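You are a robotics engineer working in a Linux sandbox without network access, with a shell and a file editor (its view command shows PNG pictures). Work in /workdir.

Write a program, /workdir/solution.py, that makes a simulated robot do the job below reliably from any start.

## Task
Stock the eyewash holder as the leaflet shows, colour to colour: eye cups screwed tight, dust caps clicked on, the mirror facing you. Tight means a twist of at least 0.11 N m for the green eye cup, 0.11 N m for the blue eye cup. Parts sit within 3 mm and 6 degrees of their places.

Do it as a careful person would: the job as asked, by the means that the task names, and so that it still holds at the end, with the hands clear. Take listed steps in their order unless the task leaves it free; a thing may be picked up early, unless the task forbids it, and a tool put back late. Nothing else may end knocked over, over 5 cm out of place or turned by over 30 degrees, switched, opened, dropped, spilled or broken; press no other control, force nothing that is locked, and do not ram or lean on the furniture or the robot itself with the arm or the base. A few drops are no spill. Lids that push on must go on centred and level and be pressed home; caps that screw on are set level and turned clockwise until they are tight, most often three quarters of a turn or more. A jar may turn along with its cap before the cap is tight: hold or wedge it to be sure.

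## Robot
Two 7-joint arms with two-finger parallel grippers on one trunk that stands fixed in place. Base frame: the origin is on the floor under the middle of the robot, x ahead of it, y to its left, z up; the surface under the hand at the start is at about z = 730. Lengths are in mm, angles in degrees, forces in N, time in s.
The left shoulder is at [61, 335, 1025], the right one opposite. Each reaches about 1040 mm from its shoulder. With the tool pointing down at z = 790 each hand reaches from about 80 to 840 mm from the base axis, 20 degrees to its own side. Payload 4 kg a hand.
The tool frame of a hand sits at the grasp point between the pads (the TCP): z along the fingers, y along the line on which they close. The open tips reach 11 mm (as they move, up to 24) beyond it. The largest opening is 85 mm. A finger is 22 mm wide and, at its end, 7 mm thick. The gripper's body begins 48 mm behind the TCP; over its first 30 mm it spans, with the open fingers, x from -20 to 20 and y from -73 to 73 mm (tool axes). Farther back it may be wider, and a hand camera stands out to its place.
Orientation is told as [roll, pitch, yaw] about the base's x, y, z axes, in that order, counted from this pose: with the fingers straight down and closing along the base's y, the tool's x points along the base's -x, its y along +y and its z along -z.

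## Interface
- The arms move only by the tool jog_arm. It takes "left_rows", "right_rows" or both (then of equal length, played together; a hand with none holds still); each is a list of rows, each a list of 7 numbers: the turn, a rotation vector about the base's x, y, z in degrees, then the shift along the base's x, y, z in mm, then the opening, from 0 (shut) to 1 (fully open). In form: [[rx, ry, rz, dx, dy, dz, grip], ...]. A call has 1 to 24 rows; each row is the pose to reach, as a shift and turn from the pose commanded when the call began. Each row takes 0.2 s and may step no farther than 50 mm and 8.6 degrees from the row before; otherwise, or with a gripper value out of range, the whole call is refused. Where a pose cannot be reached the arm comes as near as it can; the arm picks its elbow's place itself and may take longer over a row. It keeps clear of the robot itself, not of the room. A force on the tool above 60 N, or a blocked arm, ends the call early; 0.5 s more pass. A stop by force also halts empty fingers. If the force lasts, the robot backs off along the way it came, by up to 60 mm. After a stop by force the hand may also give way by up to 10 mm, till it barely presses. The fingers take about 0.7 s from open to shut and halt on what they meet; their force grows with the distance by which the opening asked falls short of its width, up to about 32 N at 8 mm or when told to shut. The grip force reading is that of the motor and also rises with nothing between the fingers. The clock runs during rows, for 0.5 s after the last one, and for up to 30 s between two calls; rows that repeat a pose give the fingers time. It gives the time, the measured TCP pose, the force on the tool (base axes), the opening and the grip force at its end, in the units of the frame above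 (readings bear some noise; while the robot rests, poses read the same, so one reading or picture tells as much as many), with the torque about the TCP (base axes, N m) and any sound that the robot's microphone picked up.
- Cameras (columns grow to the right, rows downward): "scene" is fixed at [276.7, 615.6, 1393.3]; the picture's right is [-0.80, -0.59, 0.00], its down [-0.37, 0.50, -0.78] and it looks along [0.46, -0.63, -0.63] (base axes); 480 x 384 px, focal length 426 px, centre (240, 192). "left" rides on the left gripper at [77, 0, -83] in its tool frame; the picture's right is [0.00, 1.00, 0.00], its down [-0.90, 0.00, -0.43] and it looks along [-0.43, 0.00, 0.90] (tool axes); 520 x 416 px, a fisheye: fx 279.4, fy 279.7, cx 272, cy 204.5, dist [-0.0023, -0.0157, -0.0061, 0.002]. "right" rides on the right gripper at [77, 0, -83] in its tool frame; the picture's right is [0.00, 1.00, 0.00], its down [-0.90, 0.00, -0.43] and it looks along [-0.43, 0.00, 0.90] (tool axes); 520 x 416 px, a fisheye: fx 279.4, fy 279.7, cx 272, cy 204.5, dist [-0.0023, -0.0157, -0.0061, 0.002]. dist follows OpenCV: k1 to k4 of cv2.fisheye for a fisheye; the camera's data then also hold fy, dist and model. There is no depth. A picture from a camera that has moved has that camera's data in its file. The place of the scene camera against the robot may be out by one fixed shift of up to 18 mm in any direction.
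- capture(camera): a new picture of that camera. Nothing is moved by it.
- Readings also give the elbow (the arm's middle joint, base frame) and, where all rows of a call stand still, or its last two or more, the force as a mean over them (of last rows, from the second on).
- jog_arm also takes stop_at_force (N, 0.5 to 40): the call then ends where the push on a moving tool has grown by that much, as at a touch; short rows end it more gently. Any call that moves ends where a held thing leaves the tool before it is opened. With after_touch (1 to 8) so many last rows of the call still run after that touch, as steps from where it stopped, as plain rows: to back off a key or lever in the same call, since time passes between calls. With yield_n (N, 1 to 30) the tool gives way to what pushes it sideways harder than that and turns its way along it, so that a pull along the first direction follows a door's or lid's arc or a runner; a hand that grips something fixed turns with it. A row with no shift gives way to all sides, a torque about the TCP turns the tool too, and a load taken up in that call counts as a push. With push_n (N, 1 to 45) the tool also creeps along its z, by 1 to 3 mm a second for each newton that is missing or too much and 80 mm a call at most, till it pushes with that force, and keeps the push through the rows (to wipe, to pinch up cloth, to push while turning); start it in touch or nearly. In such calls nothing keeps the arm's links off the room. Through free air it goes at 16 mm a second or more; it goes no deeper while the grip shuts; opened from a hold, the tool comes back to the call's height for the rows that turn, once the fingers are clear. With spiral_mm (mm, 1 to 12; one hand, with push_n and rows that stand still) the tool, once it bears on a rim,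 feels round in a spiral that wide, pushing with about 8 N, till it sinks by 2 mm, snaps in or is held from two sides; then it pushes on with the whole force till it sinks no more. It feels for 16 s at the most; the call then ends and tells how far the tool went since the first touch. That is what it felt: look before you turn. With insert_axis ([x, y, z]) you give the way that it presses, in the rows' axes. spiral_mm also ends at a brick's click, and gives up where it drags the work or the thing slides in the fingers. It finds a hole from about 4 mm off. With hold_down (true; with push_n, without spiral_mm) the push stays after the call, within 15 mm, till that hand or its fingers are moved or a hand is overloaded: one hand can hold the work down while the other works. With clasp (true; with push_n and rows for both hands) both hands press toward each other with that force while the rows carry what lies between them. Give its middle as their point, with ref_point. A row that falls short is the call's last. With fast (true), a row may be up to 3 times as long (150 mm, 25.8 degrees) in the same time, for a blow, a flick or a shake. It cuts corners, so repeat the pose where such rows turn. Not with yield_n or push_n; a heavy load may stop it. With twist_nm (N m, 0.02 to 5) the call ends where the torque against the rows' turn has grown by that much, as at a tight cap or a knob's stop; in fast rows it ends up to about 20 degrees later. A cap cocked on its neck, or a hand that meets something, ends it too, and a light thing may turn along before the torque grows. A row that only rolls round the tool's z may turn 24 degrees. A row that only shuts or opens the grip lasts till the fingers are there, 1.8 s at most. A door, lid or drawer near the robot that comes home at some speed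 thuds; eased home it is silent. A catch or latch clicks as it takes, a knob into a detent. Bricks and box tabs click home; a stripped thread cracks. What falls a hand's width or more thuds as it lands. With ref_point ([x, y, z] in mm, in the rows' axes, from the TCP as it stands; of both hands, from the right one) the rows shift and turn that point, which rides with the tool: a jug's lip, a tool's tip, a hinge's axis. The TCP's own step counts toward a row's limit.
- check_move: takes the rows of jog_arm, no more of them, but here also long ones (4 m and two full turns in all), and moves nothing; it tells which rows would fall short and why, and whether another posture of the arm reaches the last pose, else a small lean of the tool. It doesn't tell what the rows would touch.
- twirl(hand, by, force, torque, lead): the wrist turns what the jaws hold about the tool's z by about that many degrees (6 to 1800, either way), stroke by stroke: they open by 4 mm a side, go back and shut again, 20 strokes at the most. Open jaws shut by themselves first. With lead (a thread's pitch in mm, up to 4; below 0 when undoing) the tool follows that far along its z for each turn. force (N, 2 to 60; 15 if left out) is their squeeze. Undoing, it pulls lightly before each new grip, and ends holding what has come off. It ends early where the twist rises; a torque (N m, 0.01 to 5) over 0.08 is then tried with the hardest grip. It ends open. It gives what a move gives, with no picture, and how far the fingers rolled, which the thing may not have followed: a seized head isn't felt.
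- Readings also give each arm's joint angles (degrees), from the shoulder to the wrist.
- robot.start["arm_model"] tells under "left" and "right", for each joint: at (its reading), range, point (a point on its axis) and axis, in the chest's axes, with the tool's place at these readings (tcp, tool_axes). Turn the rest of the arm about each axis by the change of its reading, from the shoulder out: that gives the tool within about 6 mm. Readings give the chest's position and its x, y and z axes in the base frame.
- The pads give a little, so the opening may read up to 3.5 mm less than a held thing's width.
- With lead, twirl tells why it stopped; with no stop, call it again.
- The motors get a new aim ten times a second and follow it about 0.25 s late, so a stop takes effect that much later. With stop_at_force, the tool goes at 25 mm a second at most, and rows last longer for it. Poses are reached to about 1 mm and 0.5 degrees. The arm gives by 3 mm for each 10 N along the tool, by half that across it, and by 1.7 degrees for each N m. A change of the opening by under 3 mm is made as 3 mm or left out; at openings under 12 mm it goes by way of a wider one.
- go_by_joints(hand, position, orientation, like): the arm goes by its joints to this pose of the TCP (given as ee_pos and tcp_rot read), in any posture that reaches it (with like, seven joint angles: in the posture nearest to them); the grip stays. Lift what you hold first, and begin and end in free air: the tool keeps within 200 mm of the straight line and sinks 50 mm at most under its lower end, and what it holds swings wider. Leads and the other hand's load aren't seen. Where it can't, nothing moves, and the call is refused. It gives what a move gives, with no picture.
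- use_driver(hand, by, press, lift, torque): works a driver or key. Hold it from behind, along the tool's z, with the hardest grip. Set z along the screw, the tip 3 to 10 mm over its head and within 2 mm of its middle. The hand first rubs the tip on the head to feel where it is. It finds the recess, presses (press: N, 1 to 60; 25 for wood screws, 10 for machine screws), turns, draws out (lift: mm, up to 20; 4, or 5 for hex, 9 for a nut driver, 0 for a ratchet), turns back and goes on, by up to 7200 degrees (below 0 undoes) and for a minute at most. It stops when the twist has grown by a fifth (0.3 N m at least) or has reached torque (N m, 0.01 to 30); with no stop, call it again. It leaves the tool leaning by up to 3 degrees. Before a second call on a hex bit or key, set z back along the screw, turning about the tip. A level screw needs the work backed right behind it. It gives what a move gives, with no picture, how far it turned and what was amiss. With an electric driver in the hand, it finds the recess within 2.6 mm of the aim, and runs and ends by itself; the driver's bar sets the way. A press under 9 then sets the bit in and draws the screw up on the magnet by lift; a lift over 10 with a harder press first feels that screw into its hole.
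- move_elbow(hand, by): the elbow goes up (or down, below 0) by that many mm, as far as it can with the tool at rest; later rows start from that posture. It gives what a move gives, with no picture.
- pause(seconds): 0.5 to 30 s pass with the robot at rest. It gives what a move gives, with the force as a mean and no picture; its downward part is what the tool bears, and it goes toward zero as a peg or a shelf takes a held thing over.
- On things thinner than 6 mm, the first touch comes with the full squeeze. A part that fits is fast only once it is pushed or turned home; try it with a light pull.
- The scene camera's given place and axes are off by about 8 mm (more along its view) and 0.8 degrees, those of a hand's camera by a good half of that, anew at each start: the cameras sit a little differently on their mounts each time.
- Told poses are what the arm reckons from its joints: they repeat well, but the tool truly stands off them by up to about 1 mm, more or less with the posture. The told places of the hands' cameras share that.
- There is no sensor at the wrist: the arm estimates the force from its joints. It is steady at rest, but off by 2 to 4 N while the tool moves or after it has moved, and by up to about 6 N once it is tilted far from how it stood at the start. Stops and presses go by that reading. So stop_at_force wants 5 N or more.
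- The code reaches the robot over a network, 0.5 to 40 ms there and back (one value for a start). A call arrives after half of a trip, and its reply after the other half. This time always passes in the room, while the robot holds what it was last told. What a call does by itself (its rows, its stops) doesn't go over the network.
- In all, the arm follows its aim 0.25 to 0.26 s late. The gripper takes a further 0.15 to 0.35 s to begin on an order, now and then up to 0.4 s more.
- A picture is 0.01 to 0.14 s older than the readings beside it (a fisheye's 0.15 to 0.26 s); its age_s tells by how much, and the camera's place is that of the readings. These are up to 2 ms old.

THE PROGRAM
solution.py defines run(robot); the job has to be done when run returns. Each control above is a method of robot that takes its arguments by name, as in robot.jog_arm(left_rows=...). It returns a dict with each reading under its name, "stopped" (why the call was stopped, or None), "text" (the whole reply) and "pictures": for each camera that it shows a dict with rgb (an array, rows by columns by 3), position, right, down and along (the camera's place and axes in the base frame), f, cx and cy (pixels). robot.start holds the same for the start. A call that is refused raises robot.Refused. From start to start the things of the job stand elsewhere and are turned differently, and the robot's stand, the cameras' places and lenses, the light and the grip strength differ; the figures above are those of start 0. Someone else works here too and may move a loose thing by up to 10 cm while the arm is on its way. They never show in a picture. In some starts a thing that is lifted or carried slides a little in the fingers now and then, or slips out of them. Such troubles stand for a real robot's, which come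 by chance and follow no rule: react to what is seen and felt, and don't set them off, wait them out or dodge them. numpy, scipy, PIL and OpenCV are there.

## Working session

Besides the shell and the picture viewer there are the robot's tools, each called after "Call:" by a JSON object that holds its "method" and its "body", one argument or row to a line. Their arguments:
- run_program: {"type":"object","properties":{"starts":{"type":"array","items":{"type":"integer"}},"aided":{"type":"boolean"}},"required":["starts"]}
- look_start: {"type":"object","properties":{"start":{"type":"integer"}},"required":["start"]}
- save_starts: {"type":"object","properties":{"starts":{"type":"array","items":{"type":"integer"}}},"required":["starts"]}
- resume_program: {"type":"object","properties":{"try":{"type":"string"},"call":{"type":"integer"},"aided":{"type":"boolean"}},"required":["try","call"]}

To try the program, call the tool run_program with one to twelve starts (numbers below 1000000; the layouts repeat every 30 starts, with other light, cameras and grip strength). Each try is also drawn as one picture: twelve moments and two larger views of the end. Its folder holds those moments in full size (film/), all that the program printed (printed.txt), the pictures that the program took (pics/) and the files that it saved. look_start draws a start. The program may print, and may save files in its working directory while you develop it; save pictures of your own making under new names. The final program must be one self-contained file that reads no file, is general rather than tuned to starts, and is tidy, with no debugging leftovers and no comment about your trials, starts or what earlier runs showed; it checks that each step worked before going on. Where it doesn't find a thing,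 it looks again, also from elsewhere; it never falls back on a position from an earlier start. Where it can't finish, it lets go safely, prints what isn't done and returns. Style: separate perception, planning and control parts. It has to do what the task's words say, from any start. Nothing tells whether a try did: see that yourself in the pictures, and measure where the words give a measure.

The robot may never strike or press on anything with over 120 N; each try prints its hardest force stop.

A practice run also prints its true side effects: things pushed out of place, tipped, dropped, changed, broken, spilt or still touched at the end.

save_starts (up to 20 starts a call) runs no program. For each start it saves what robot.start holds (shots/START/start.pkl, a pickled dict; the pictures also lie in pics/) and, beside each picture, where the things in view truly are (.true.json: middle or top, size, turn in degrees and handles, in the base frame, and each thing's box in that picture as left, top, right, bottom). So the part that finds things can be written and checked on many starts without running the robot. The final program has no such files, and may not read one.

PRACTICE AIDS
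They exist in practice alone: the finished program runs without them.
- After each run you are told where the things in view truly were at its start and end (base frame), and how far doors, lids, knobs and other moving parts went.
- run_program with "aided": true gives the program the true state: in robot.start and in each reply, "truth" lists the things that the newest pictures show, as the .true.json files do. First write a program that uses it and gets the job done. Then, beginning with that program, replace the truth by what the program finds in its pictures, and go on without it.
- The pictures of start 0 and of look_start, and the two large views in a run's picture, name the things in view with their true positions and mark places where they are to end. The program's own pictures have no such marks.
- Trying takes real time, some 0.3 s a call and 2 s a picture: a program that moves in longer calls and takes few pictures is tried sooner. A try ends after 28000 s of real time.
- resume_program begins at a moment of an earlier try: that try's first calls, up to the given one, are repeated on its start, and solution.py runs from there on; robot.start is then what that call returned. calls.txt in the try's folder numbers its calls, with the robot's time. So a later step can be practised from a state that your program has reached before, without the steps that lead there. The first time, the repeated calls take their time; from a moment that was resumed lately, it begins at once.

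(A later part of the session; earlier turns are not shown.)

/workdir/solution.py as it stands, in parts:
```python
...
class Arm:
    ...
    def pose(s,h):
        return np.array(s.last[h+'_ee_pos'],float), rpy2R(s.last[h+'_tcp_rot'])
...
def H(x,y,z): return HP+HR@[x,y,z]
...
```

View /workdir/tmp/a.png

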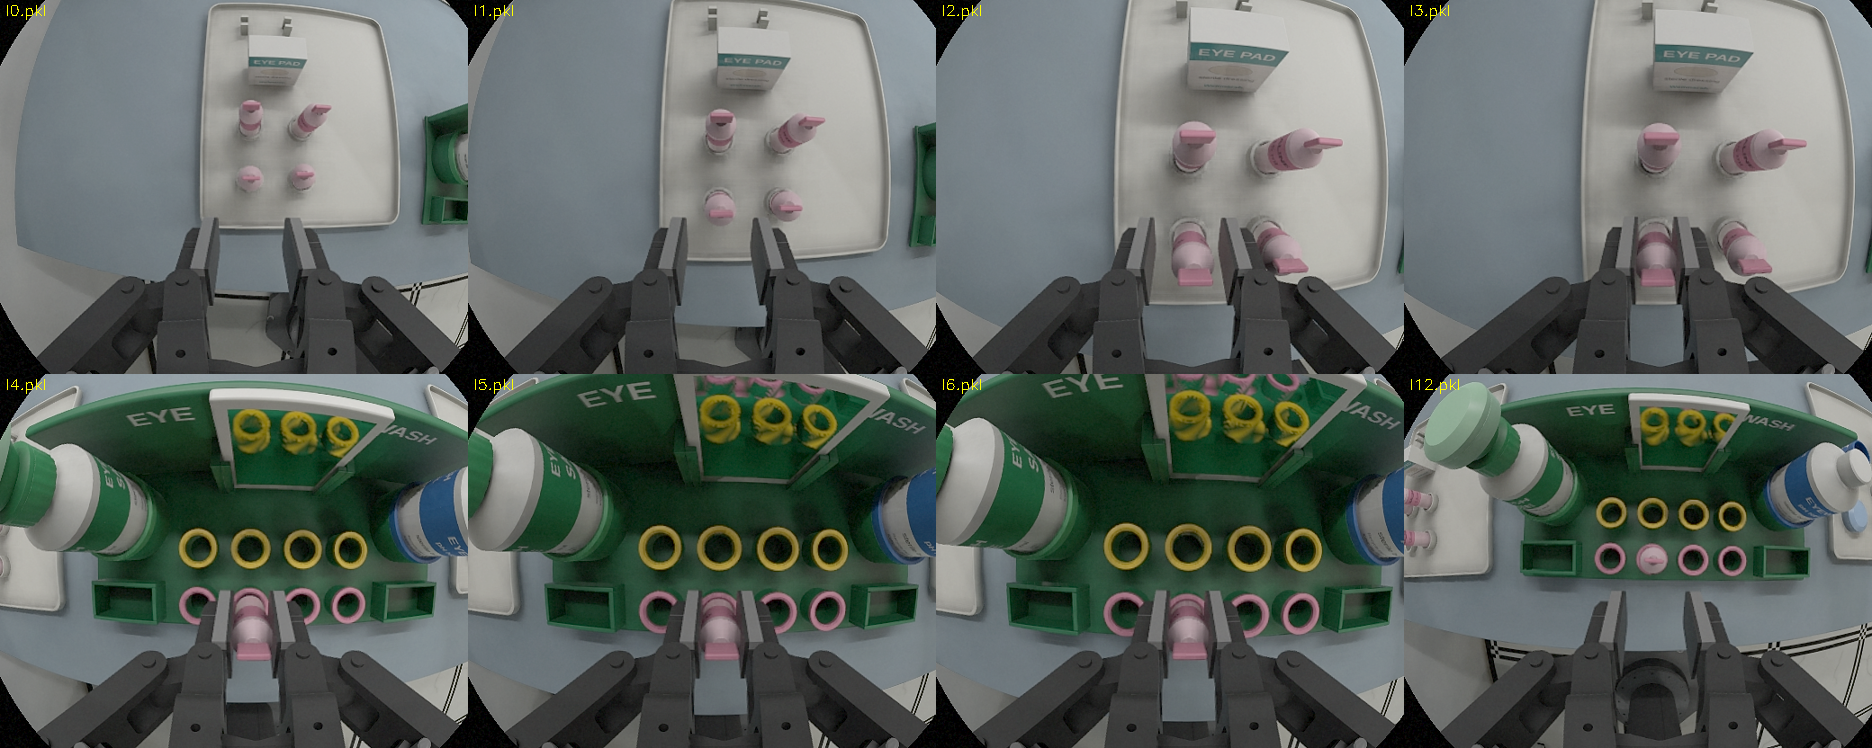

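```bash
cd /workdir; python - <<'EOF'
import pickle,numpy as np
for s in range(30):
    d=pickle.load(open(f'shots/{s}/start.pkl','rb'))
    print(s,d['left_ee_pos'],d['left_tcp_rot'][2],np.round(d['left_joint angles']).astype(int),d['right_ee_pos'],d['right_tcp_rot'][2],np.round(d['right_joint angles']).astype(int))
print(d.keys());print(d['pictures']['left'].keys())
EOF
for r in runs/01[2-7]*; do stat -c '%n %w %y' $r/solution.py $r/film.png $r/printed.txt | cut -c1-100; done; ls runs/00[4-6]*; cat runs/006_start0/printed.txt | cut -c1-250 | head -30
```

```text
0 [580.8, 79.2, 996.8] 0.1 [ 12  43 -32  58  21  84 142] [521.8, -333.7, 1000.0] 0.0 [  37   31   60   87  -28   77 -154]
1 [524.0, 144.2, 1028.0] 0.0 [  1  32 -37  73  19  81 144] [414.5, -198.2, 1081.7] 0.0 [-30  22 -72  88  21  85 138]
2 [447.6, 104.3, 1077.4] 0.0 [ 14  21 -24  77   8  84 142] [496.8, -219.4, 1001.6] 0.0 [-20  32 -56  87  26  76 142]
3 [451.8, 85.6, 1101.4] 0.0 [ 19  22 -20  70   7  89 142] [535.1, -399.1, 1004.9] 0.0 [  31   38   71   83  -36   84 -140]
4 [535.9, 88.0, 1000.1] -0.1 [ 12  36 -29  69  17  79 141] [466.3, -279.6, 1049.7] 0.0 [-40  32 -77  88  32  85 142]
5 [438.8, 137.1, 1046.4] 0.0 [  5  19 -30  86  10  77 144] [476.5, -369.1, 1013.6] 0.1 [  37   24   62   94  -22   75 -151]
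6 [534.4, 98.0, 1013.9] 0.0 [  9  35 -33  69  18  81 141] [536.7, -399.6, 997.5] 0.0 [  31   39   71   84  -37   83 -140]
7 [537.5, 77.8, 1000.2] 0.0 [ 15  36 -24  68  14  79 142] [411.8, -355.9, 1100.1] 0.0 [113 -36  75  92  35  96 143]
8 [517.3, 165.6, 1010.9] 0.0 [ -4  31 -40  79  20  77 144] [484.5, -246.2, 1043.3] -0.1 [-28  29 -62  84  26  82 144]
9 [452.2, 83.0, 1056.8] 0.0 [ 18  23 -21  77   8  81 141] [441.6, -316.7, 1071.6] -0.1 [-50  34 -89  89  34  90 142]
10 [520.6, 156.8, 1038.4] 0.0 [ -2  31 -40  74  19  82 144] [428.8, -166.8, 1058.2] -0.1 [ -9  18 -44  88  13  79 143]
11 [436.7, 143.5, 1083.2] -0.1 [  5  17 -30  81   9  84 146] [489.3, -237.0, 1046.1] 0.0 [-27  32 -66  83  29  84 142]
12 [543.1, 20.5, 1060.3] 0.0 [ 23  40 -25  49  16  94 139] [401.7, -366.0, 1089.2] 0.0 [110 -35  75  96  34  94 145]
13 [375.8, 21.2, 1003.0] 0.0 [ 41  20  -5  89   2  70 134] [540.7, -510.7, 998.8] 0.0 [   5   35   46   76  -25   80 -140]
14 [524.1, 144.1, 1005.0] 0.0 [ -1  33 -39  76  21  78 142] [445.2, -311.3, 1081.0] 0.2 [-49  32 -87  87  33  91 143]
15 [434.9, 149.8, 1053.4] 0.0 [  8  17 -23  87   7  78 148] [479.6, -256.0, 1051.8] 0.0 [-34  34 -74  84  32  86 140]
16 [437.6, 141.0, 1093.6] 0.2 [  7  17 -27  79   8  85 146] [486.7, -244.1, 1003.3] -0.1 [-28  33 -65  90  30  77 140]
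17 [421.4, 183.6, 1084.9] 0.0 [ -2  13 -30  86   6  82 152] [455.7, -297.0, 1093.7] -0.2 [-44  31 -82  83  30  92 144]
18 [432.6, 155.5, 1081.2] 0.0 [-15  23 -60  83  20  85 135] [422.6, -181.8, 1104.3] -0.1 [-14  16 -49  83  12  87 146]
19 [514.8, 173.9, 1034.2] 0.0 [  3  27 -26  77  11  79 152] [461.7, -286.5, 1018.4] 0.0 [-42  40 -85  93  40  85 134]
20 [375.3, 23.2, 1102.2] 0.0 [ 46  17   3  75  -1  87 137] [544.0, -428.6, 1024.3] -0.1 [  25   38   68   78  -35   87 -140]
21 [444.7, 116.0, 1040.3] 0.0 [  7  22 -32  84  12  78 140] [401.8, -223.7, 1100.1] 0.0 [-39  19 -76  88  18  87 143]
22 [452.3, 83.4, 1068.2] 0.0 [ 19  23 -20  76   8  83 141] [442.8, -315.0, 1087.7] 0.0 [-50  32 -87  86  32  91 145]
23 [506.8, 196.1, 1054.0] 0.0 [ -8  27 -41  77  17  83 149] [462.6, -286.3, 1041.8] 0.0 [-42  37 -84  90  37  87 137]
24 [373.7, 40.1, 1025.2] 0.0 [ 38  18  -6  89   2  73 136] [535.6, -445.8, 1023.8] 0.1 [  18   32   54   79  -26   82 -144]
25 [453.8, 76.5, 1072.0] 0.1 [ 22  23 -16  74   6  84 142] [522.3, -461.1, 1033.3] -0.1 [  17   31   56   79  -26   83 -142]
26 [450.4, 92.8, 1038.9] 0.0 [ 14  23 -26  81  10  78 140] [434.9, -325.6, 1046.9] 0.0 [-53  38 -93  94  38  89 138]
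27 [446.8, 109.4, 1094.3] 0.1 [ 12  20 -26  75   9  87 143] [478.2, -258.4, 1063.1] 0.0 [-35  34 -78  83  34  89 139]
28 [538.7, 71.3, 1068.8] 0.0 [ 16  35 -26  56  15  91 142] [498.1, -564.4, 1030.5] 0.0 [  -6   29   38   76  -17   81 -137]
29 [374.2, 36.1, 1042.6] -0.1 [ 39  18  -6  86   2  76 136] [472.5, -349.6, 1015.8] 0.0 [  43   25   66   95  -23   76 -152]
dict_keys(['stopped', 'text', 'time', 'left_ee_pos', 'left_tcp_rot', 'left_force', 'left_wrist_torque', 'left_grip_width', 'left_grip_force', 'left_joint angles', 'left_elbow', 'right_ee_pos', 'right_tcp_rot', 'right_force', 'right_wrist_torque', 'right_grip_width', 'right_grip_force', 'right_joint angles', 'right_elbow', 'chest position', 'chest axes', 'pictures', 'arm_model'])
dict_keys(['position', 'right', 'down', 'along', 'f', 'cx', 'cy', 'fy', 'dist', 'model', 'age_s', 'rgb'])
runs/012_start259/solution.py 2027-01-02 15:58:27.843745697 +0000 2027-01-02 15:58:27.846908326 +000
runs/012_start259/film.png 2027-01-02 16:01:31.883754495 +0000 1970-01-01 00:00:00.000000000 +0000
runs/012_start259/printed.txt 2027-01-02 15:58:28.124755660 +0000 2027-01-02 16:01:08.135988575 +000
runs/013_start259/solution.py 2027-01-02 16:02:17.523756677 +0000 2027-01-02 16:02:17.527114165 +000
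runs/013_start259/film.png 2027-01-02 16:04:58.639764379 +0000 1970-01-01 00:00:00.000000000 +0000
runs/013_start259/printed.txt 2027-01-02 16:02:17.797188978 +0000 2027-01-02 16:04:37.962363500 +000
runs/014_start259/solution.py 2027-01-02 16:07:29.547771594 +0000 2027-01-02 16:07:29.553151750 +000
runs/014_start259/film.png 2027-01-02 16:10:04.295778992 +0000 1970-01-01 00:00:00.000000000 +0000
runs/014_start259/printed.txt 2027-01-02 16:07:29.816485512 +0000 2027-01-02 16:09:54.690867881 +000
runs/015_start259/solution.py 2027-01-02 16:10:48.711781115 +0000 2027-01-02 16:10:48.718179298 +000
runs/015_start259/film.png 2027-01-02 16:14:08.279790656 +0000 1970-01-01 00:00:00.000000000 +0000
runs/015_start259/printed.txt 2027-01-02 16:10:48.979781128 +0000 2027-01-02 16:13:59.346257076 +000
runs/016_start259/solution.py 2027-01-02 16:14:47.947792552 +0000 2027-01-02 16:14:47.953598076 +000
runs/016_start259/film.png 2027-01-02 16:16:10.319796490 +0000 1970-01-01 00:00:00.000000000 +0000
runs/016_start259/printed.txt 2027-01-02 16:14:48.220440484 +0000 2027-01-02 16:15:45.041592594 +000
runs/017_start259/solution.py 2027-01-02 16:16:56.031798675 +0000 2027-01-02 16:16:56.034937442 +000
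runs/017_start259/film.png 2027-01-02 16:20:27.423808781 +0000 1970-01-01 00:00:00.000000000 +0000
runs/017_start259/printed.txt 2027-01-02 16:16:56.310334742 +0000 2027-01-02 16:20:13.963193038 +000
runs/004_start0:
calls.txt
film
film.png
l0.pkl
l1.pkl
l2.pkl
l3.pkl
l4.pkl
pics
printed.txt
solution.py

runs/005_start19:
calls.txt
film
film.png
l0.pkl
l1.pkl
l2.pkl
l3.pkl
l4.pkl
l5.pkl
l6.pkl
l7.pkl
l8.pkl
pics
printed.txt
r0.pkl
r1.pkl
r10.pkl
r11.pkl
r12.pkl
r13.pkl
r14.pkl
r15.pkl
r16.pkl
r17.pkl
r18.pkl
r19.pkl
r2.pkl
r20.pkl
r21.pkl
r22.pkl
r23.pkl
r24.pkl
r25.pkl
r26.pkl
r3.pkl
r4.pkl
r5.pkl
r6.pkl
r7.pkl
r8.pkl
r9.pkl
solution.py

runs/006_start0:
calls.txt
film
film.png
l0.pkl
l1.pkl
l2.pkl
l3.pkl
l4.pkl
pics
printed.txt
solution.py
go like [-48.  21. -52.  98.  17.  70. 152.]
 16.0 [450.4, -400.1, 1000.1] [0.0, 0.0, -20.3] F [1.0, -1.1, 1.0] T [0.17, -0.04, -0.1] w 85.1 0.1 q [-47.1, 22.1, -50.9, 96.9, 18.1, 69.8, 151.7] None {}
time: 16.0
left_ee_pos: [580.8, 79.3, 996.8]
left_tcp_rot: [0.0, 0.0, 0.1]
left_force: [0.4, -0.4, -0.1]
left_wrist_torque: [0.16, 0.0, -0.11]
left_grip_width: 85.1
left_grip_force: 0.0
left_joint angles: [11.8, 42.9, -31.8, 57.8, 21.2, 84.3, 141.6]
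left_elbow: [339.0, 277.9, 1335.0]
right_ee_pos: [450.4, -400.1, 1000.1]
right_tcp_rot: [0.0, 0.0, -20.3]
right_force: [1.0, -1.1, 1.0]
right_wrist_torque: [0.17, -0.04, -0.1]
right_grip_width: 85.1
right_grip_force: 0.1
right_joint angles: [-47.1, 22.1, -50.9, 96.9, 18.1, 69.8, 151.7]
right_elbow: [159.0, -447.9, 1417.0]
chest position: [-0.1, -0.2, 1024.8]
chest axes: [[1.0, 0.0, 0.0], [0.0, 1.0, 0.0], [0.0, 0.0, 1.0]]
go like [ 26.  52. -24.  52.  19.  79.  29.]
 22.4 [577.4, -33.7, 915.3] [0.2, 0.0, 106.1] F [-1.4, -0.9, 0.5] T [0.12, -0.34, -0.01] w 85.1 0.1 q [26.4, 52.7, -22.7, 50.9, 18.0, 79.2, 29.8] None {}
still 23.1 [577.2, -33.9, 915.2] [0.2, 0.0, 106.1] F [-1.5, -0.9, 0.5] T [0.12, -0.36, -0.01] w 85.1 0.1 q [26.5, 52.7, -22.7, 50.9, 18.1, 79.2, 29.8] None {}
still 23.8 [577.2, -33.9, 915.2] [0.2, 0.0, 106.1] F [-1.5, -0.9, 0.5] T [0.12, -0.37, -0.01] w 85.1 0.0 q [26.5, 52.7, -22.7, 50.9, 18.1, 79.2, 29.8] None {}
still 24.5 [577.2, -33.9, 915.2] [0.2, 0.0, 106.1] F [-1.4, -0.9, 0.5] T [0.13, -0.36, -0.02] w 85.1 0.0 q [26.5, 52.7, -22.7, 50.9, 18.1, 79.2, 29.8] None {}
d0.3 25.2 [577.2, -33.9, 915.2] [0.2, 0.0, 106.1] F [-1.5, -0.9, 0.5] T [0.12, -0.35, -0.01] w 85.1 0.0 q [26.5, 52.7, -22.7, 50.9, 18.1, 79.2, 29.8] None {}
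d0.3 25.9 [577.2, -33.9, 915.2] [0.2, 0.0, 106.1] F [-1.4, -0.9, 0.5] T [0.12, -0.36, -0.01] w 85.1 0.1 q [26.5, 52.7, -22.7, 50.9, 18.1, 79.2, 29.8] None {}
d0.3 26.6 [578.6, -34.0, 915.3] [0.2, 0.0, 106.1] F [0.2, -1.0, -0.1] T [0.18, -0.06, -0.02] w 85.1 0.1 q [26.5, 52.9, -22.7, 50.5, 18.1, 79.5, 29.9] None {}
d0.5 27.3 [578.6, -34.0, 915.3] [0.2, 0.0, 106.1] F [0.2, -1.1, 0.0] T [0.19, -0.06, -0.03] w 85.1 0.0 q [26.5, 52.9, -22.7, 50.5, 18.1, 79.5, 29.9] None {}
```

```bash
cd /workdir; sed -n '/^def run/,$p' runs/006_start0/solution.py; tail -n 22 runs/006_start0/printed.txt | cut -c1-220; python - <<'EOF'
import pickle
d=pickle.load(open('shots/0/start.pkl','rb'));print(d['arm_model']['left'])
EOF
```

```text
def run(robot):
    a=Arm(robot)
    H=a.truth('holder')[0];c=np.array(H['centre']);yaw=H['yaw']
    a.go('right',[450,-400,1000],Rz(-20)@DOWN)
    print(a.last['text'])
    h='left'
    Y=Rz(yaw)[:,1]
    g=c+Y*58;g[2]=835
    ty=yaw if yaw>-30 else yaw+180
    a.go(h,g+[0,0,80],Rz(ty)@DOWN)
    a.shot(h)
    for i in range(3):
        a.rows(h,[[0]*6]);a.say(h,'still')
    for d in (0.3,0.3,0.3,0.5,1,-0.3,-0.3,-0.3,-1):
        a.rows(h,[[0,0,0,d,0,0]]);a.say(h,'d%s'%d)
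    a.grip(h,40)
    a.move(h,g);a.say(h)
    a.shot(h)
    a.grip(h,0);a.say(h)
    a.move(h,g+[0,0,10]);a.say(h)
    a.last=robot.pause(seconds=1);a.say(h)
    a.shot(h)
    turn=wrap(-90-yaw)
    p=a.pose(h)[0]
    r=robot.check_move(left_rows=[[0,0,turn,0,0,0,0]]);print(r['text'])
    n=int(abs(turn)/8)+1
    rows=[[0,0,turn*(i+1)/n,*((Rz(turn*(i+1)/n)-np.eye(3))@(Y*58))] for i in range(n)]
    a.rows(h,rows);a.say(h)
    a.shot(h)
    a.move(h,a.pose(h)[0]-[0,0,14],stop_at_force=6);a.say(h);print(a.last['text'])
    a.grip(h,40)
    a.move(h,a.pose(h)[0]+[0,0,100]);a.say(h)
    a.shot(h)
time: 44.8
left_ee_pos: [692.1, -18.1, 836.5]
left_tcp_rot: [0.1, 0.5, -90.5]
left_force: [-0.4, -0.7, -6.2]
left_wrist_torque: [0.15, -0.28, 0.07]
left_grip_width: 7.9
left_grip_force: 31.9
left_joint angles: [30.9, 75.9, 23.6, 10.7, -22.4, 94.4, -116.1]
left_elbow: [413.9, 125.0, 1124.9]
right_ee_pos: [450.5, -400.1, 1000.0]
right_tcp_rot: [0.0, 0.0, -20.3]
right_force: [0.5, -0.7, 1.3]
right_wrist_torque: [0.18, -0.3, -0.21]
right_grip_width: 85.1
right_grip_force: 0.1
right_joint angles: [-47.1, 22.1, -50.9, 96.9, 18.1, 69.8, 151.7]
right_elbow: [159.0, -447.9, 1417.0]
left joints allow a turn about the tool's z of: [290.0, -60.0]
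chest position: [0.0, -0.2, 1024.8]
chest axes: [[1.0, 0.0, -0.0002], [0.0, 1.0, 0.0], [0.0002, 0.0, 1.0]]
stopped in row 1 (left hand): the force on the tool changed by as much as was asked; the commanded pose now lies on the row's line, as far along as the tool got
 48.8 [689.8, -16.1, 881.1] [0.4, -0.3, -90.0] F [-0.2, 0.3, -0.9] T [0.07, -0.28, -0.15] w 39.6 0.0 q [29.1, 75.9, 29.4, 1.4, -29.3, 102.3, -118.4] None {}
{'at': [11.76, 42.92, -31.78, 57.8, 21.15, 84.32, 141.56], 'range': [[-175.0, 175.0], [-126.0, 126.0], [-175.0, 175.0], [2.0, 145.0], [-175.0, 175.0], [-117.0, 117.0], [-175.0, 175.0]], 'point': [[60.0, 330.0, -128.4], [61.1, 335.3, 0.0], [202.6, 312.3, 154.1], [339.4, 278.3, 310.4], [498.5, 144.8, 291.9], [581.0, 79.2, 281.4], [580.9, 79.2, 113.9]], 'axis': [[0.0, 0.0, -1.0], [0.2038, 0.979, 0.0], [0.6667, -0.1388, 0.7323], [0.5508, 0.7537, -0.3586], [0.7802, -0.6176, -0.0996], [0.6207, 0.7841, 0.0004], [-0.0003, 0.0007, -1.0]], 'slides': [False, False, False, False, False, False, False], 'tcp': [580.8, 79.3, -28.1], 'tool_axes': [[-1.0, -0.0014, 0.0003], [-0.0014, 1.0, 0.0007], [-0.0003, 0.0007, -1.0]]}
```

View /workdir/runs/017_start259/film.png

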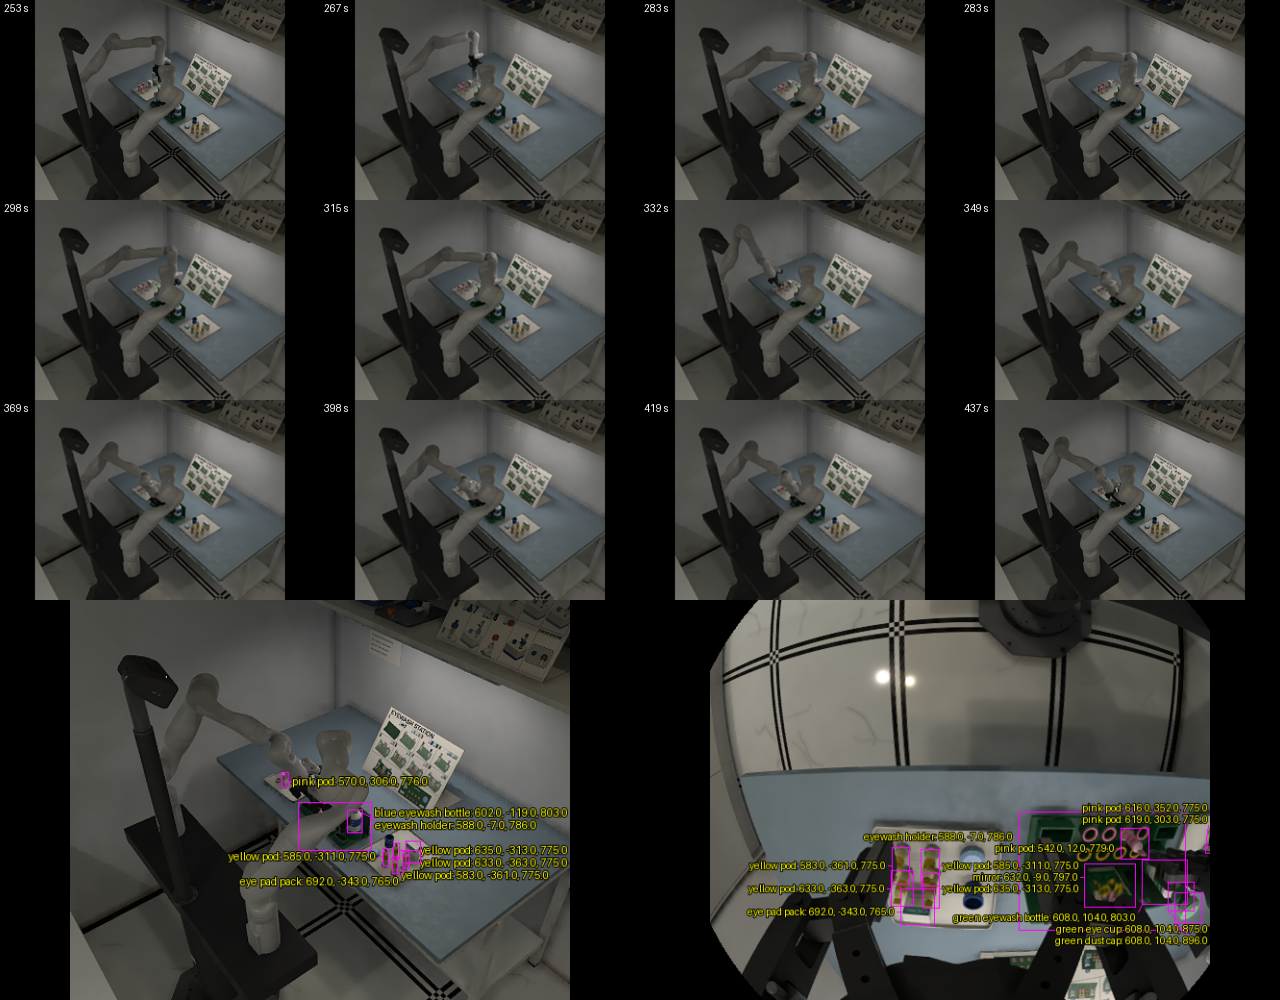

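```bash
mkdir -p /workdir/src; cd /workdir; cat > src/a_geometry.py <<'EOF'
"""Stock an eyewash holder with two arms.

The holder is first turned to face the robot.  Then, in the leaflet's order, come the bottles,
the eye cups, the dust caps, the mirror, the yellow pods, the pink pods and the eye pad packs.

Parts of this file: geometry, models, perception, planning, control, and the job itself.
Lengths are in mm, angles in degrees, forces in N.
"""
import itertools
import math
from dataclasses import dataclass, field, replace
from functools import lru_cache

import cv2
import numpy as np
from scipy.ndimage import map_coordinates
from scipy.optimize import least_squares
from scipy.spatial.transform import Rotation

# ======================================================================================
# Geometry
# ======================================================================================

TABLE = 730.0
UP = np.array([0.0, 0.0, 1.0])
FINGERS_DOWN = np.diag([-1.0, 1.0, -1.0])
SIDE = {"left": 1, "right": -1}


class Trouble(Exception):
    """A step did not work out."""


def vec(*values):
    return np.array(values, float)


def unit(v):
    return v / (np.linalg.norm(v, axis=-1, keepdims=True) + 1e-12)


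def wrap(angle, period=360.0):
    return (angle + period / 2) % period - period / 2


def about_z(angle):
    c, s = math.cos(math.radians(angle)), math.sin(math.radians(angle))
    return np.array([[c, -s, 0], [s, c, 0], [0, 0, 1.0]])


def about_y(angle):
    c, s = math.cos(math.radians(angle)), math.sin(math.radians(angle))
    return np.array([[c, 0, s], [0, 1.0, 0], [-s, 0, c]])


def turned_by(vector):
    return cv2.Rodrigues(np.radians(np.asarray(vector, float)))[0]


def turn_vector(matrix):
    return Rotation.from_matrix(matrix).as_rotvec(degrees=True)


@dataclass(frozen=True, eq=False)
class Frame:
    """A place with its axes (the columns of `axes`)."""
    origin: np.ndarray
    axes: np.ndarray

    @staticmethod
    def upright(x, y, z, yaw=0.0):
        return Frame(vec(x, y, z), about_z(yaw))

    def __matmul__(self, other):
        return Frame(self.out(other.origin), self.axes @ other.axes)

    def inverse(self):
        return Frame(-self.origin @ self.axes, self.axes.T)

    def out(self, points):
        return np.asarray(points) @ self.axes.T + self.origin

    def into(self, points):
        return (np.asarray(points) - self.origin) @ self.axes

    def shifted(self, shift):
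        return Frame(self.origin + shift, self.axes)

    @property
    def yaw(self):
        return math.degrees(math.atan2(self.axes[1, 0], self.axes[0, 0]))

    @property
    def tilt(self):
        return math.degrees(math.acos(min(1.0, self.axes[2, 2])))


@dataclass(frozen=True, eq=False)
class Pose:
    """A pose of a hand.  The fingers lean by `pitch` from straight down toward `heading`.

    With `spin` 0 the camera is on the upper, leading side; with +-180 it is underneath.
    """
    position: np.ndarray
    heading: float = 0.0
    pitch: float = 0.0
    spin: float = 0.0

    @property
    def axes(self):
        return about_z(self.heading) @ about_y(-self.pitch) @ about_z(180 + self.spin) @ FINGERS_DOWN

    @property
    def frame(self):
        return Frame(self.position, self.axes)

    def at(self, position):
        return replace(self, position=np.array(position, float))

    def shifted(self, shift):
        return self.at(self.position + shift)

    def raised(self, height):
        return self.shifted(UP * height)

    def backed(self, distance):
        return self.shifted(-self.axes[:, 2] * distance)

    def toward(self, other, share):
        def mix(a, b):
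            return a + (b - a) * share
        return Pose(mix(self.position, other.position), mix(self.heading, other.heading),
                    mix(self.pitch, other.pitch), mix(self.spin, other.spin))

    def gap(self, other):
        """Distance and (at most) the angle on the way to another pose."""
        angle = math.hypot(abs(other.heading - self.heading) + abs(other.spin - self.spin),
                           other.pitch - self.pitch)
        return float(np.linalg.norm(other.position - self.position)), angle


UPPER_ARM, FOREARM, WRIST_TO_TCP = 420.8, 314.4, 309.5


def shoulder(hand):
    return vec(60, 330 * SIDE[hand], 1025)


def arm_joints(hand, pose, swivel=20.0):
    """Joint angles for a pose with the elbow up and a little out, or None if out of reach."""
    side, axes = SIDE[hand], pose.axes
    to_wrist = pose.position - WRIST_TO_TCP * axes[:, 2] - shoulder(hand)
    span = np.linalg.norm(to_wrist)
    if not UPPER_ARM - FOREARM < span < UPPER_ARM + FOREARM:
        return None
    along = to_wrist / span
    above = unit(UP - along[2] * along)
    outward = np.cross(above, along) * side
    foot = (UPPER_ARM ** 2 - FOREARM ** 2 + span ** 2) / (2 * span)
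    lift = math.cos(math.radians(swivel)) * above + math.sin(math.radians(swivel)) * outward
    elbow = along * foot + math.sqrt(UPPER_ARM ** 2 - foot ** 2) * lift
    upper, fore = elbow / UPPER_ARM, (to_wrist - elbow) / FOREARM
    hinge = unit(np.cross(upper, fore))
    at_elbow = np.column_stack([np.cross(hinge, upper), hinge, upper])
    bend = math.degrees(math.acos(upper @ fore))
    at_wrist = (at_elbow @ about_y(bend)).T @ axes @ about_z(180)
    angles = np.r_[_zyz(at_elbow), bend, _zyz(at_wrist)]
    return angles * [-side, 1, side, 1, side, 1, side]


def _zyz(m):
    return np.degrees([math.atan2(m[1, 2], m[0, 2]), math.acos(np.clip(m[2, 2], -1, 1)),
                       math.atan2(m[2, 1], -m[2, 0])])
EOF
cat > src/e_control.py <<'EOF'


# ======================================================================================
# Control
# ======================================================================================

FULL_OPENING = 85.0
ROWS_PER_CALL = 24


class Link:
    """The robot together with its newest readings."""

    def __init__(self, robot):
        self.robot = robot
        self.readings = robot.start

    def call(self, tool, **arguments):
        try:
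            self.readings = getattr(self.robot, tool)(**arguments)
        except self.robot.Refused as refusal:
            raise Trouble(f"{tool} was refused: {refusal}") from refusal
        return self.readings


class Hand:
    """One arm with its gripper and camera."""

    def __init__(self, link, name):
        self.link, self.name, self.side = link, name, SIDE[name]
        self.opening = min(FULL_OPENING, self.width)
        self.pose = Pose(self.frame.origin, spin=-180.0 * self.side)
        self.aim = self.frame
        self.mount = np.zeros(6)

    def reading(self, key):
        return self.link.readings[f"{self.name}_{key}"]

    @property
    def width(self):
        return float(self.reading("grip_width"))

    @property
    def frame(self):
        turn = Rotation.from_euler("xyz", self.reading("tcp_rot"), degrees=True).as_matrix()
        return Frame(vec(*self.reading("ee_pos")), turn @ FINGERS_DOWN)

    def look(self):
        self.link.call("pause", seconds=0.5)
        picture = self.link.robot.capture(camera=self.name)["pictures"][self.name]
        return View(picture, self.frame, self.width, self.mount)

    def grip(self, opening):
        self.opening = opening
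        self._jog([self.aim])
        return self.width

    def move(self, *poses, step=45.0, opening=None):
        """Go through the poses in straight lines, slowing down at each."""
        if opening is not None:
            self.opening = opening
        stops = (self.pose,) + poses
        rows = [pose for a, b in zip(stops, stops[1:]) for pose in _eased(a, b, step)]
        for first in range(0, len(rows), ROWS_PER_CALL - 4):
            batch = rows[first:first + ROWS_PER_CALL - 4]
            stopped = self._jog([pose.frame for pose in batch])
            self.pose = batch[-1]
            if stopped:
                self._take_stock()
                raise Trouble(f"the {self.name} arm was stopped: {stopped}")
        self._arrive(poses[-1])

    def feel(self, pose, force=6.0):
        """Go slowly to a pose; tell whether something was touched on the way."""
        count = int(np.clip(math.ceil(self.pose.gap(pose)[0] / 5), 1, ROWS_PER_CALL))
        rows = [self.pose.toward(pose, (i + 1) / count).frame for i in range(count)]
        touched = bool(self._jog(rows, stop_at_force=force))
        self.pose = pose
        if touched:
            self._take_stock()
        return touched

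    def take_posture(self, pose):
        """Go to a pose by the joints, into the posture with the elbow up and out."""
        angles = Rotation.from_matrix(pose.axes @ FINGERS_DOWN).as_euler("xyz", degrees=True)
        self.link.call("go_by_joints", hand=self.name, position=pose.position.tolist(),
                       orientation=angles.tolist(), like=arm_joints(self.name, pose).tolist())
        self.pose, self.aim = pose, self.frame

    def _jog(self, frames, **options):
        grip = float(np.clip(self.opening / FULL_OPENING, 0, 1))
        rows = [[*turn_vector(f.axes @ self.aim.axes.T).tolist(), *(f.origin - self.aim.origin).tolist(), grip]
                for f in frames]
        reply = self.link.call("jog_arm", **{f"{self.name}_rows": rows}, **options)
        self.aim = frames[-1]
        return reply["stopped"]

    def _take_stock(self):
        """Go on from where the hand really is."""
        self.aim = self.frame
        twist = (self.aim.axes @ self.pose.axes.T)
        heading = self.pose.heading + math.degrees(math.atan2(twist[1, 0], twist[0, 0]))
        self.pose = replace(self.pose, position=self.aim.origin, heading=heading)

    def _off_by(self, pose):
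        here = self.frame
        return (np.linalg.norm(here.origin - pose.position),
                np.linalg.norm(turn_vector(here.axes @ pose.axes.T)))

    def _arrive(self, pose):
        distance, angle = self._off_by(pose)
        if distance > 4 or angle > 2:
            self._take_stock()
            raise Trouble(f"the {self.name} arm fell short by {distance:.0f} mm and {angle:.0f} degrees")


def _eased(start, end, step):
    """Poses one row apart from start to end, with a half step at either end."""
    distance, angle = start.gap(end)
    count = math.ceil(max(distance / step, angle / (8.0 * min(1.0, step / 30)), 1e-6))
    shares = [(i + 0.5) / count for i in range(count)] + [1.0]
    return [start.toward(end, share) for share in shares]
EOF
cat > tmp/gather.py <<'EOF'

import pickle
class View:
    n=0
    def __init__(s,picture,frame,width,mount): s.d=dict(picture,tool=(frame.origin,frame.axes),width=width)
def cam_pose(c,heading,pitch):
    p=Pose(vec(0,0,0),heading,pitch);return p.at(vec(*c)-p.axes@[77,0,-83])
def ok(h,p):
    q=arm_joints(h.name,p);return q is not None and 18<q[3]<138 and abs(q[5])<110 and abs(q[6])<165
def run(robot):
    link=Link(robot);H={n:Hand(link,n) for n in SIDE};out={}
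    T=robot.start['truth'];out['truth']=T
    def shot(h,name):
        r=link.readings;print(name,r['time'],r[h.name+'_ee_pos'],np.round(r[h.name+'_joint angles']).astype(int).tolist(),np.round(arm_joints(h.name,h.pose)).astype(int).tolist())
        link.call('pause',seconds=0.5);c=robot.capture(camera=h.name)
        out[h.name[0]+'_'+name]=dict(c['pictures'][h.name],tool=(h.frame.origin,h.frame.axes),width=h.width,truth=c.get('truth'))
        for t in c.get('truth',[]):
            if not any(o['name']==t['name'] and np.linalg.norm(np.subtract(o['centre'],t['centre']))<5 for o in T): T.append(t);print('NEW',t)
    def go(h,p,name,**k):
        if not ok(h,p): print('skip',name);return
        try:
            z=max(h.pose.position[2],p.position[2],975);a=h.pose.at([*h.pose.position[:2],z]);b=p.at([*p.position[:2],z])
            if not ok(h,a): a=a.shifted(vec(-60,0,0))
            if not ok(h,b): b=b.shifted(vec(-60,0,0))
            h.move(a,b,p,**k);shot(h,name)
        except Trouble as e:
            print('TROUBLE',name,e,link.readings['text']);h.take_posture(home(h))
    home=lambda h:Pose(vec(520,330*h.side,1050),0,15)
    for h in H.values(): h.take_posture(home(h));shot(h,'s0')
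    get=lambda n:[t for t in T if n in t['name']]
    hold=get('holder')[0];c=vec(*hold['centre'])
    for h in H.values():
        s=h.side
        go(h,Pose(vec(690,270*s,1020),0,32),'s1')
        go(h,Pose(vec(580,50*s,1040),0,20),'s2')
        for pitch in(25,35,45):
            p=cam_pose([c[0]+10,c[1],1040],0,pitch)
            if ok(h,p): go(h,p,'h0');break
        F=Frame.upright(c[0],c[1],730,hold['yaw']);r=F.out([0,-25,30])
        for k,(hd,pitch) in enumerate(((0,35),(-90*s,25),(-140*s,0),(50*s,20))):
            p=Pose(vec(0,0,0),hd,pitch);look=p.axes@vec(-.43,0,.903);p=cam_pose(r-look*235,hd,pitch)
            p=p.raised(max(0,900-p.position[2]));go(h,p,'c%d'%k)
        col={1:'green',-1:'blue'}[s]
        for t in get(col+' eyewash'):
            for pitch in(30,45):
                p=Pose(vec(*t['centre'])+[0,0,20],math.degrees(math.atan2(t['centre'][1]-330*s,t['centre'][0]-60)),pitch).backed(95)
                if ok(h,p): go(h,p,'bottle');break
        pods=get({1:'pink',-1:'yellow'}[s]);ty=pods[0]['yaw']+90;pc=np.mean([t['centre'] for t in pods[:4]],0)
        go(h,Pose(pc+[-25,0,20],ty,20).backed(75),'pods',opening=32)
        for t in get('pack'):
            if t['centre'][1]*s>0: go(h,Pose(vec(*t['centre'])+[0,0,25],ty,25).raised(90),'pack',opening=64)
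        for t in get(col+' eye cup'): go(h,Pose(vec(*t['centre'])+[0,0,125],ty-90*s,0),'cup',opening=55)
        for t in get(col+' dust'): go(h,Pose(vec(*t['centre'])+[0,0,125],ty+90*s,0),'cap',opening=58)
        if s==1:
            for t in get('mirror'): go(h,Pose(vec(*t['centre'])+[0,0,110],ty-90,15),'mirror',opening=26)
        go(h,home(h),'s3',opening=85)
    pickle.dump(out,open('data.pkl','wb'))
    if abs(c[0]-633)<1 and abs(c[1]+18)<1:
        L,R=H['left'],H['right'];ex={}
        for k,(hd,w) in enumerate(((0,85),(-90,85),(-90,18),(-45,18))):
            L.move(Pose(vec(560,120,960),hd,0),opening=w);L.grip(w)
            if k==0: R.move(cam_pose([540,-150,1060],90,60));R.move(cam_pose([540,-150,1060],90,90))
            v=R.look().d;v['other']=(L.frame.origin,L.frame.axes,L.width);ex[k]=v
        pickle.dump(ex,open('grip.pkl','wb'))
EOF
cat src/a_geometry.py src/e_control.py tmp/gather.py > solution.py; python -c "import solution"
```

```text
(no output)
```

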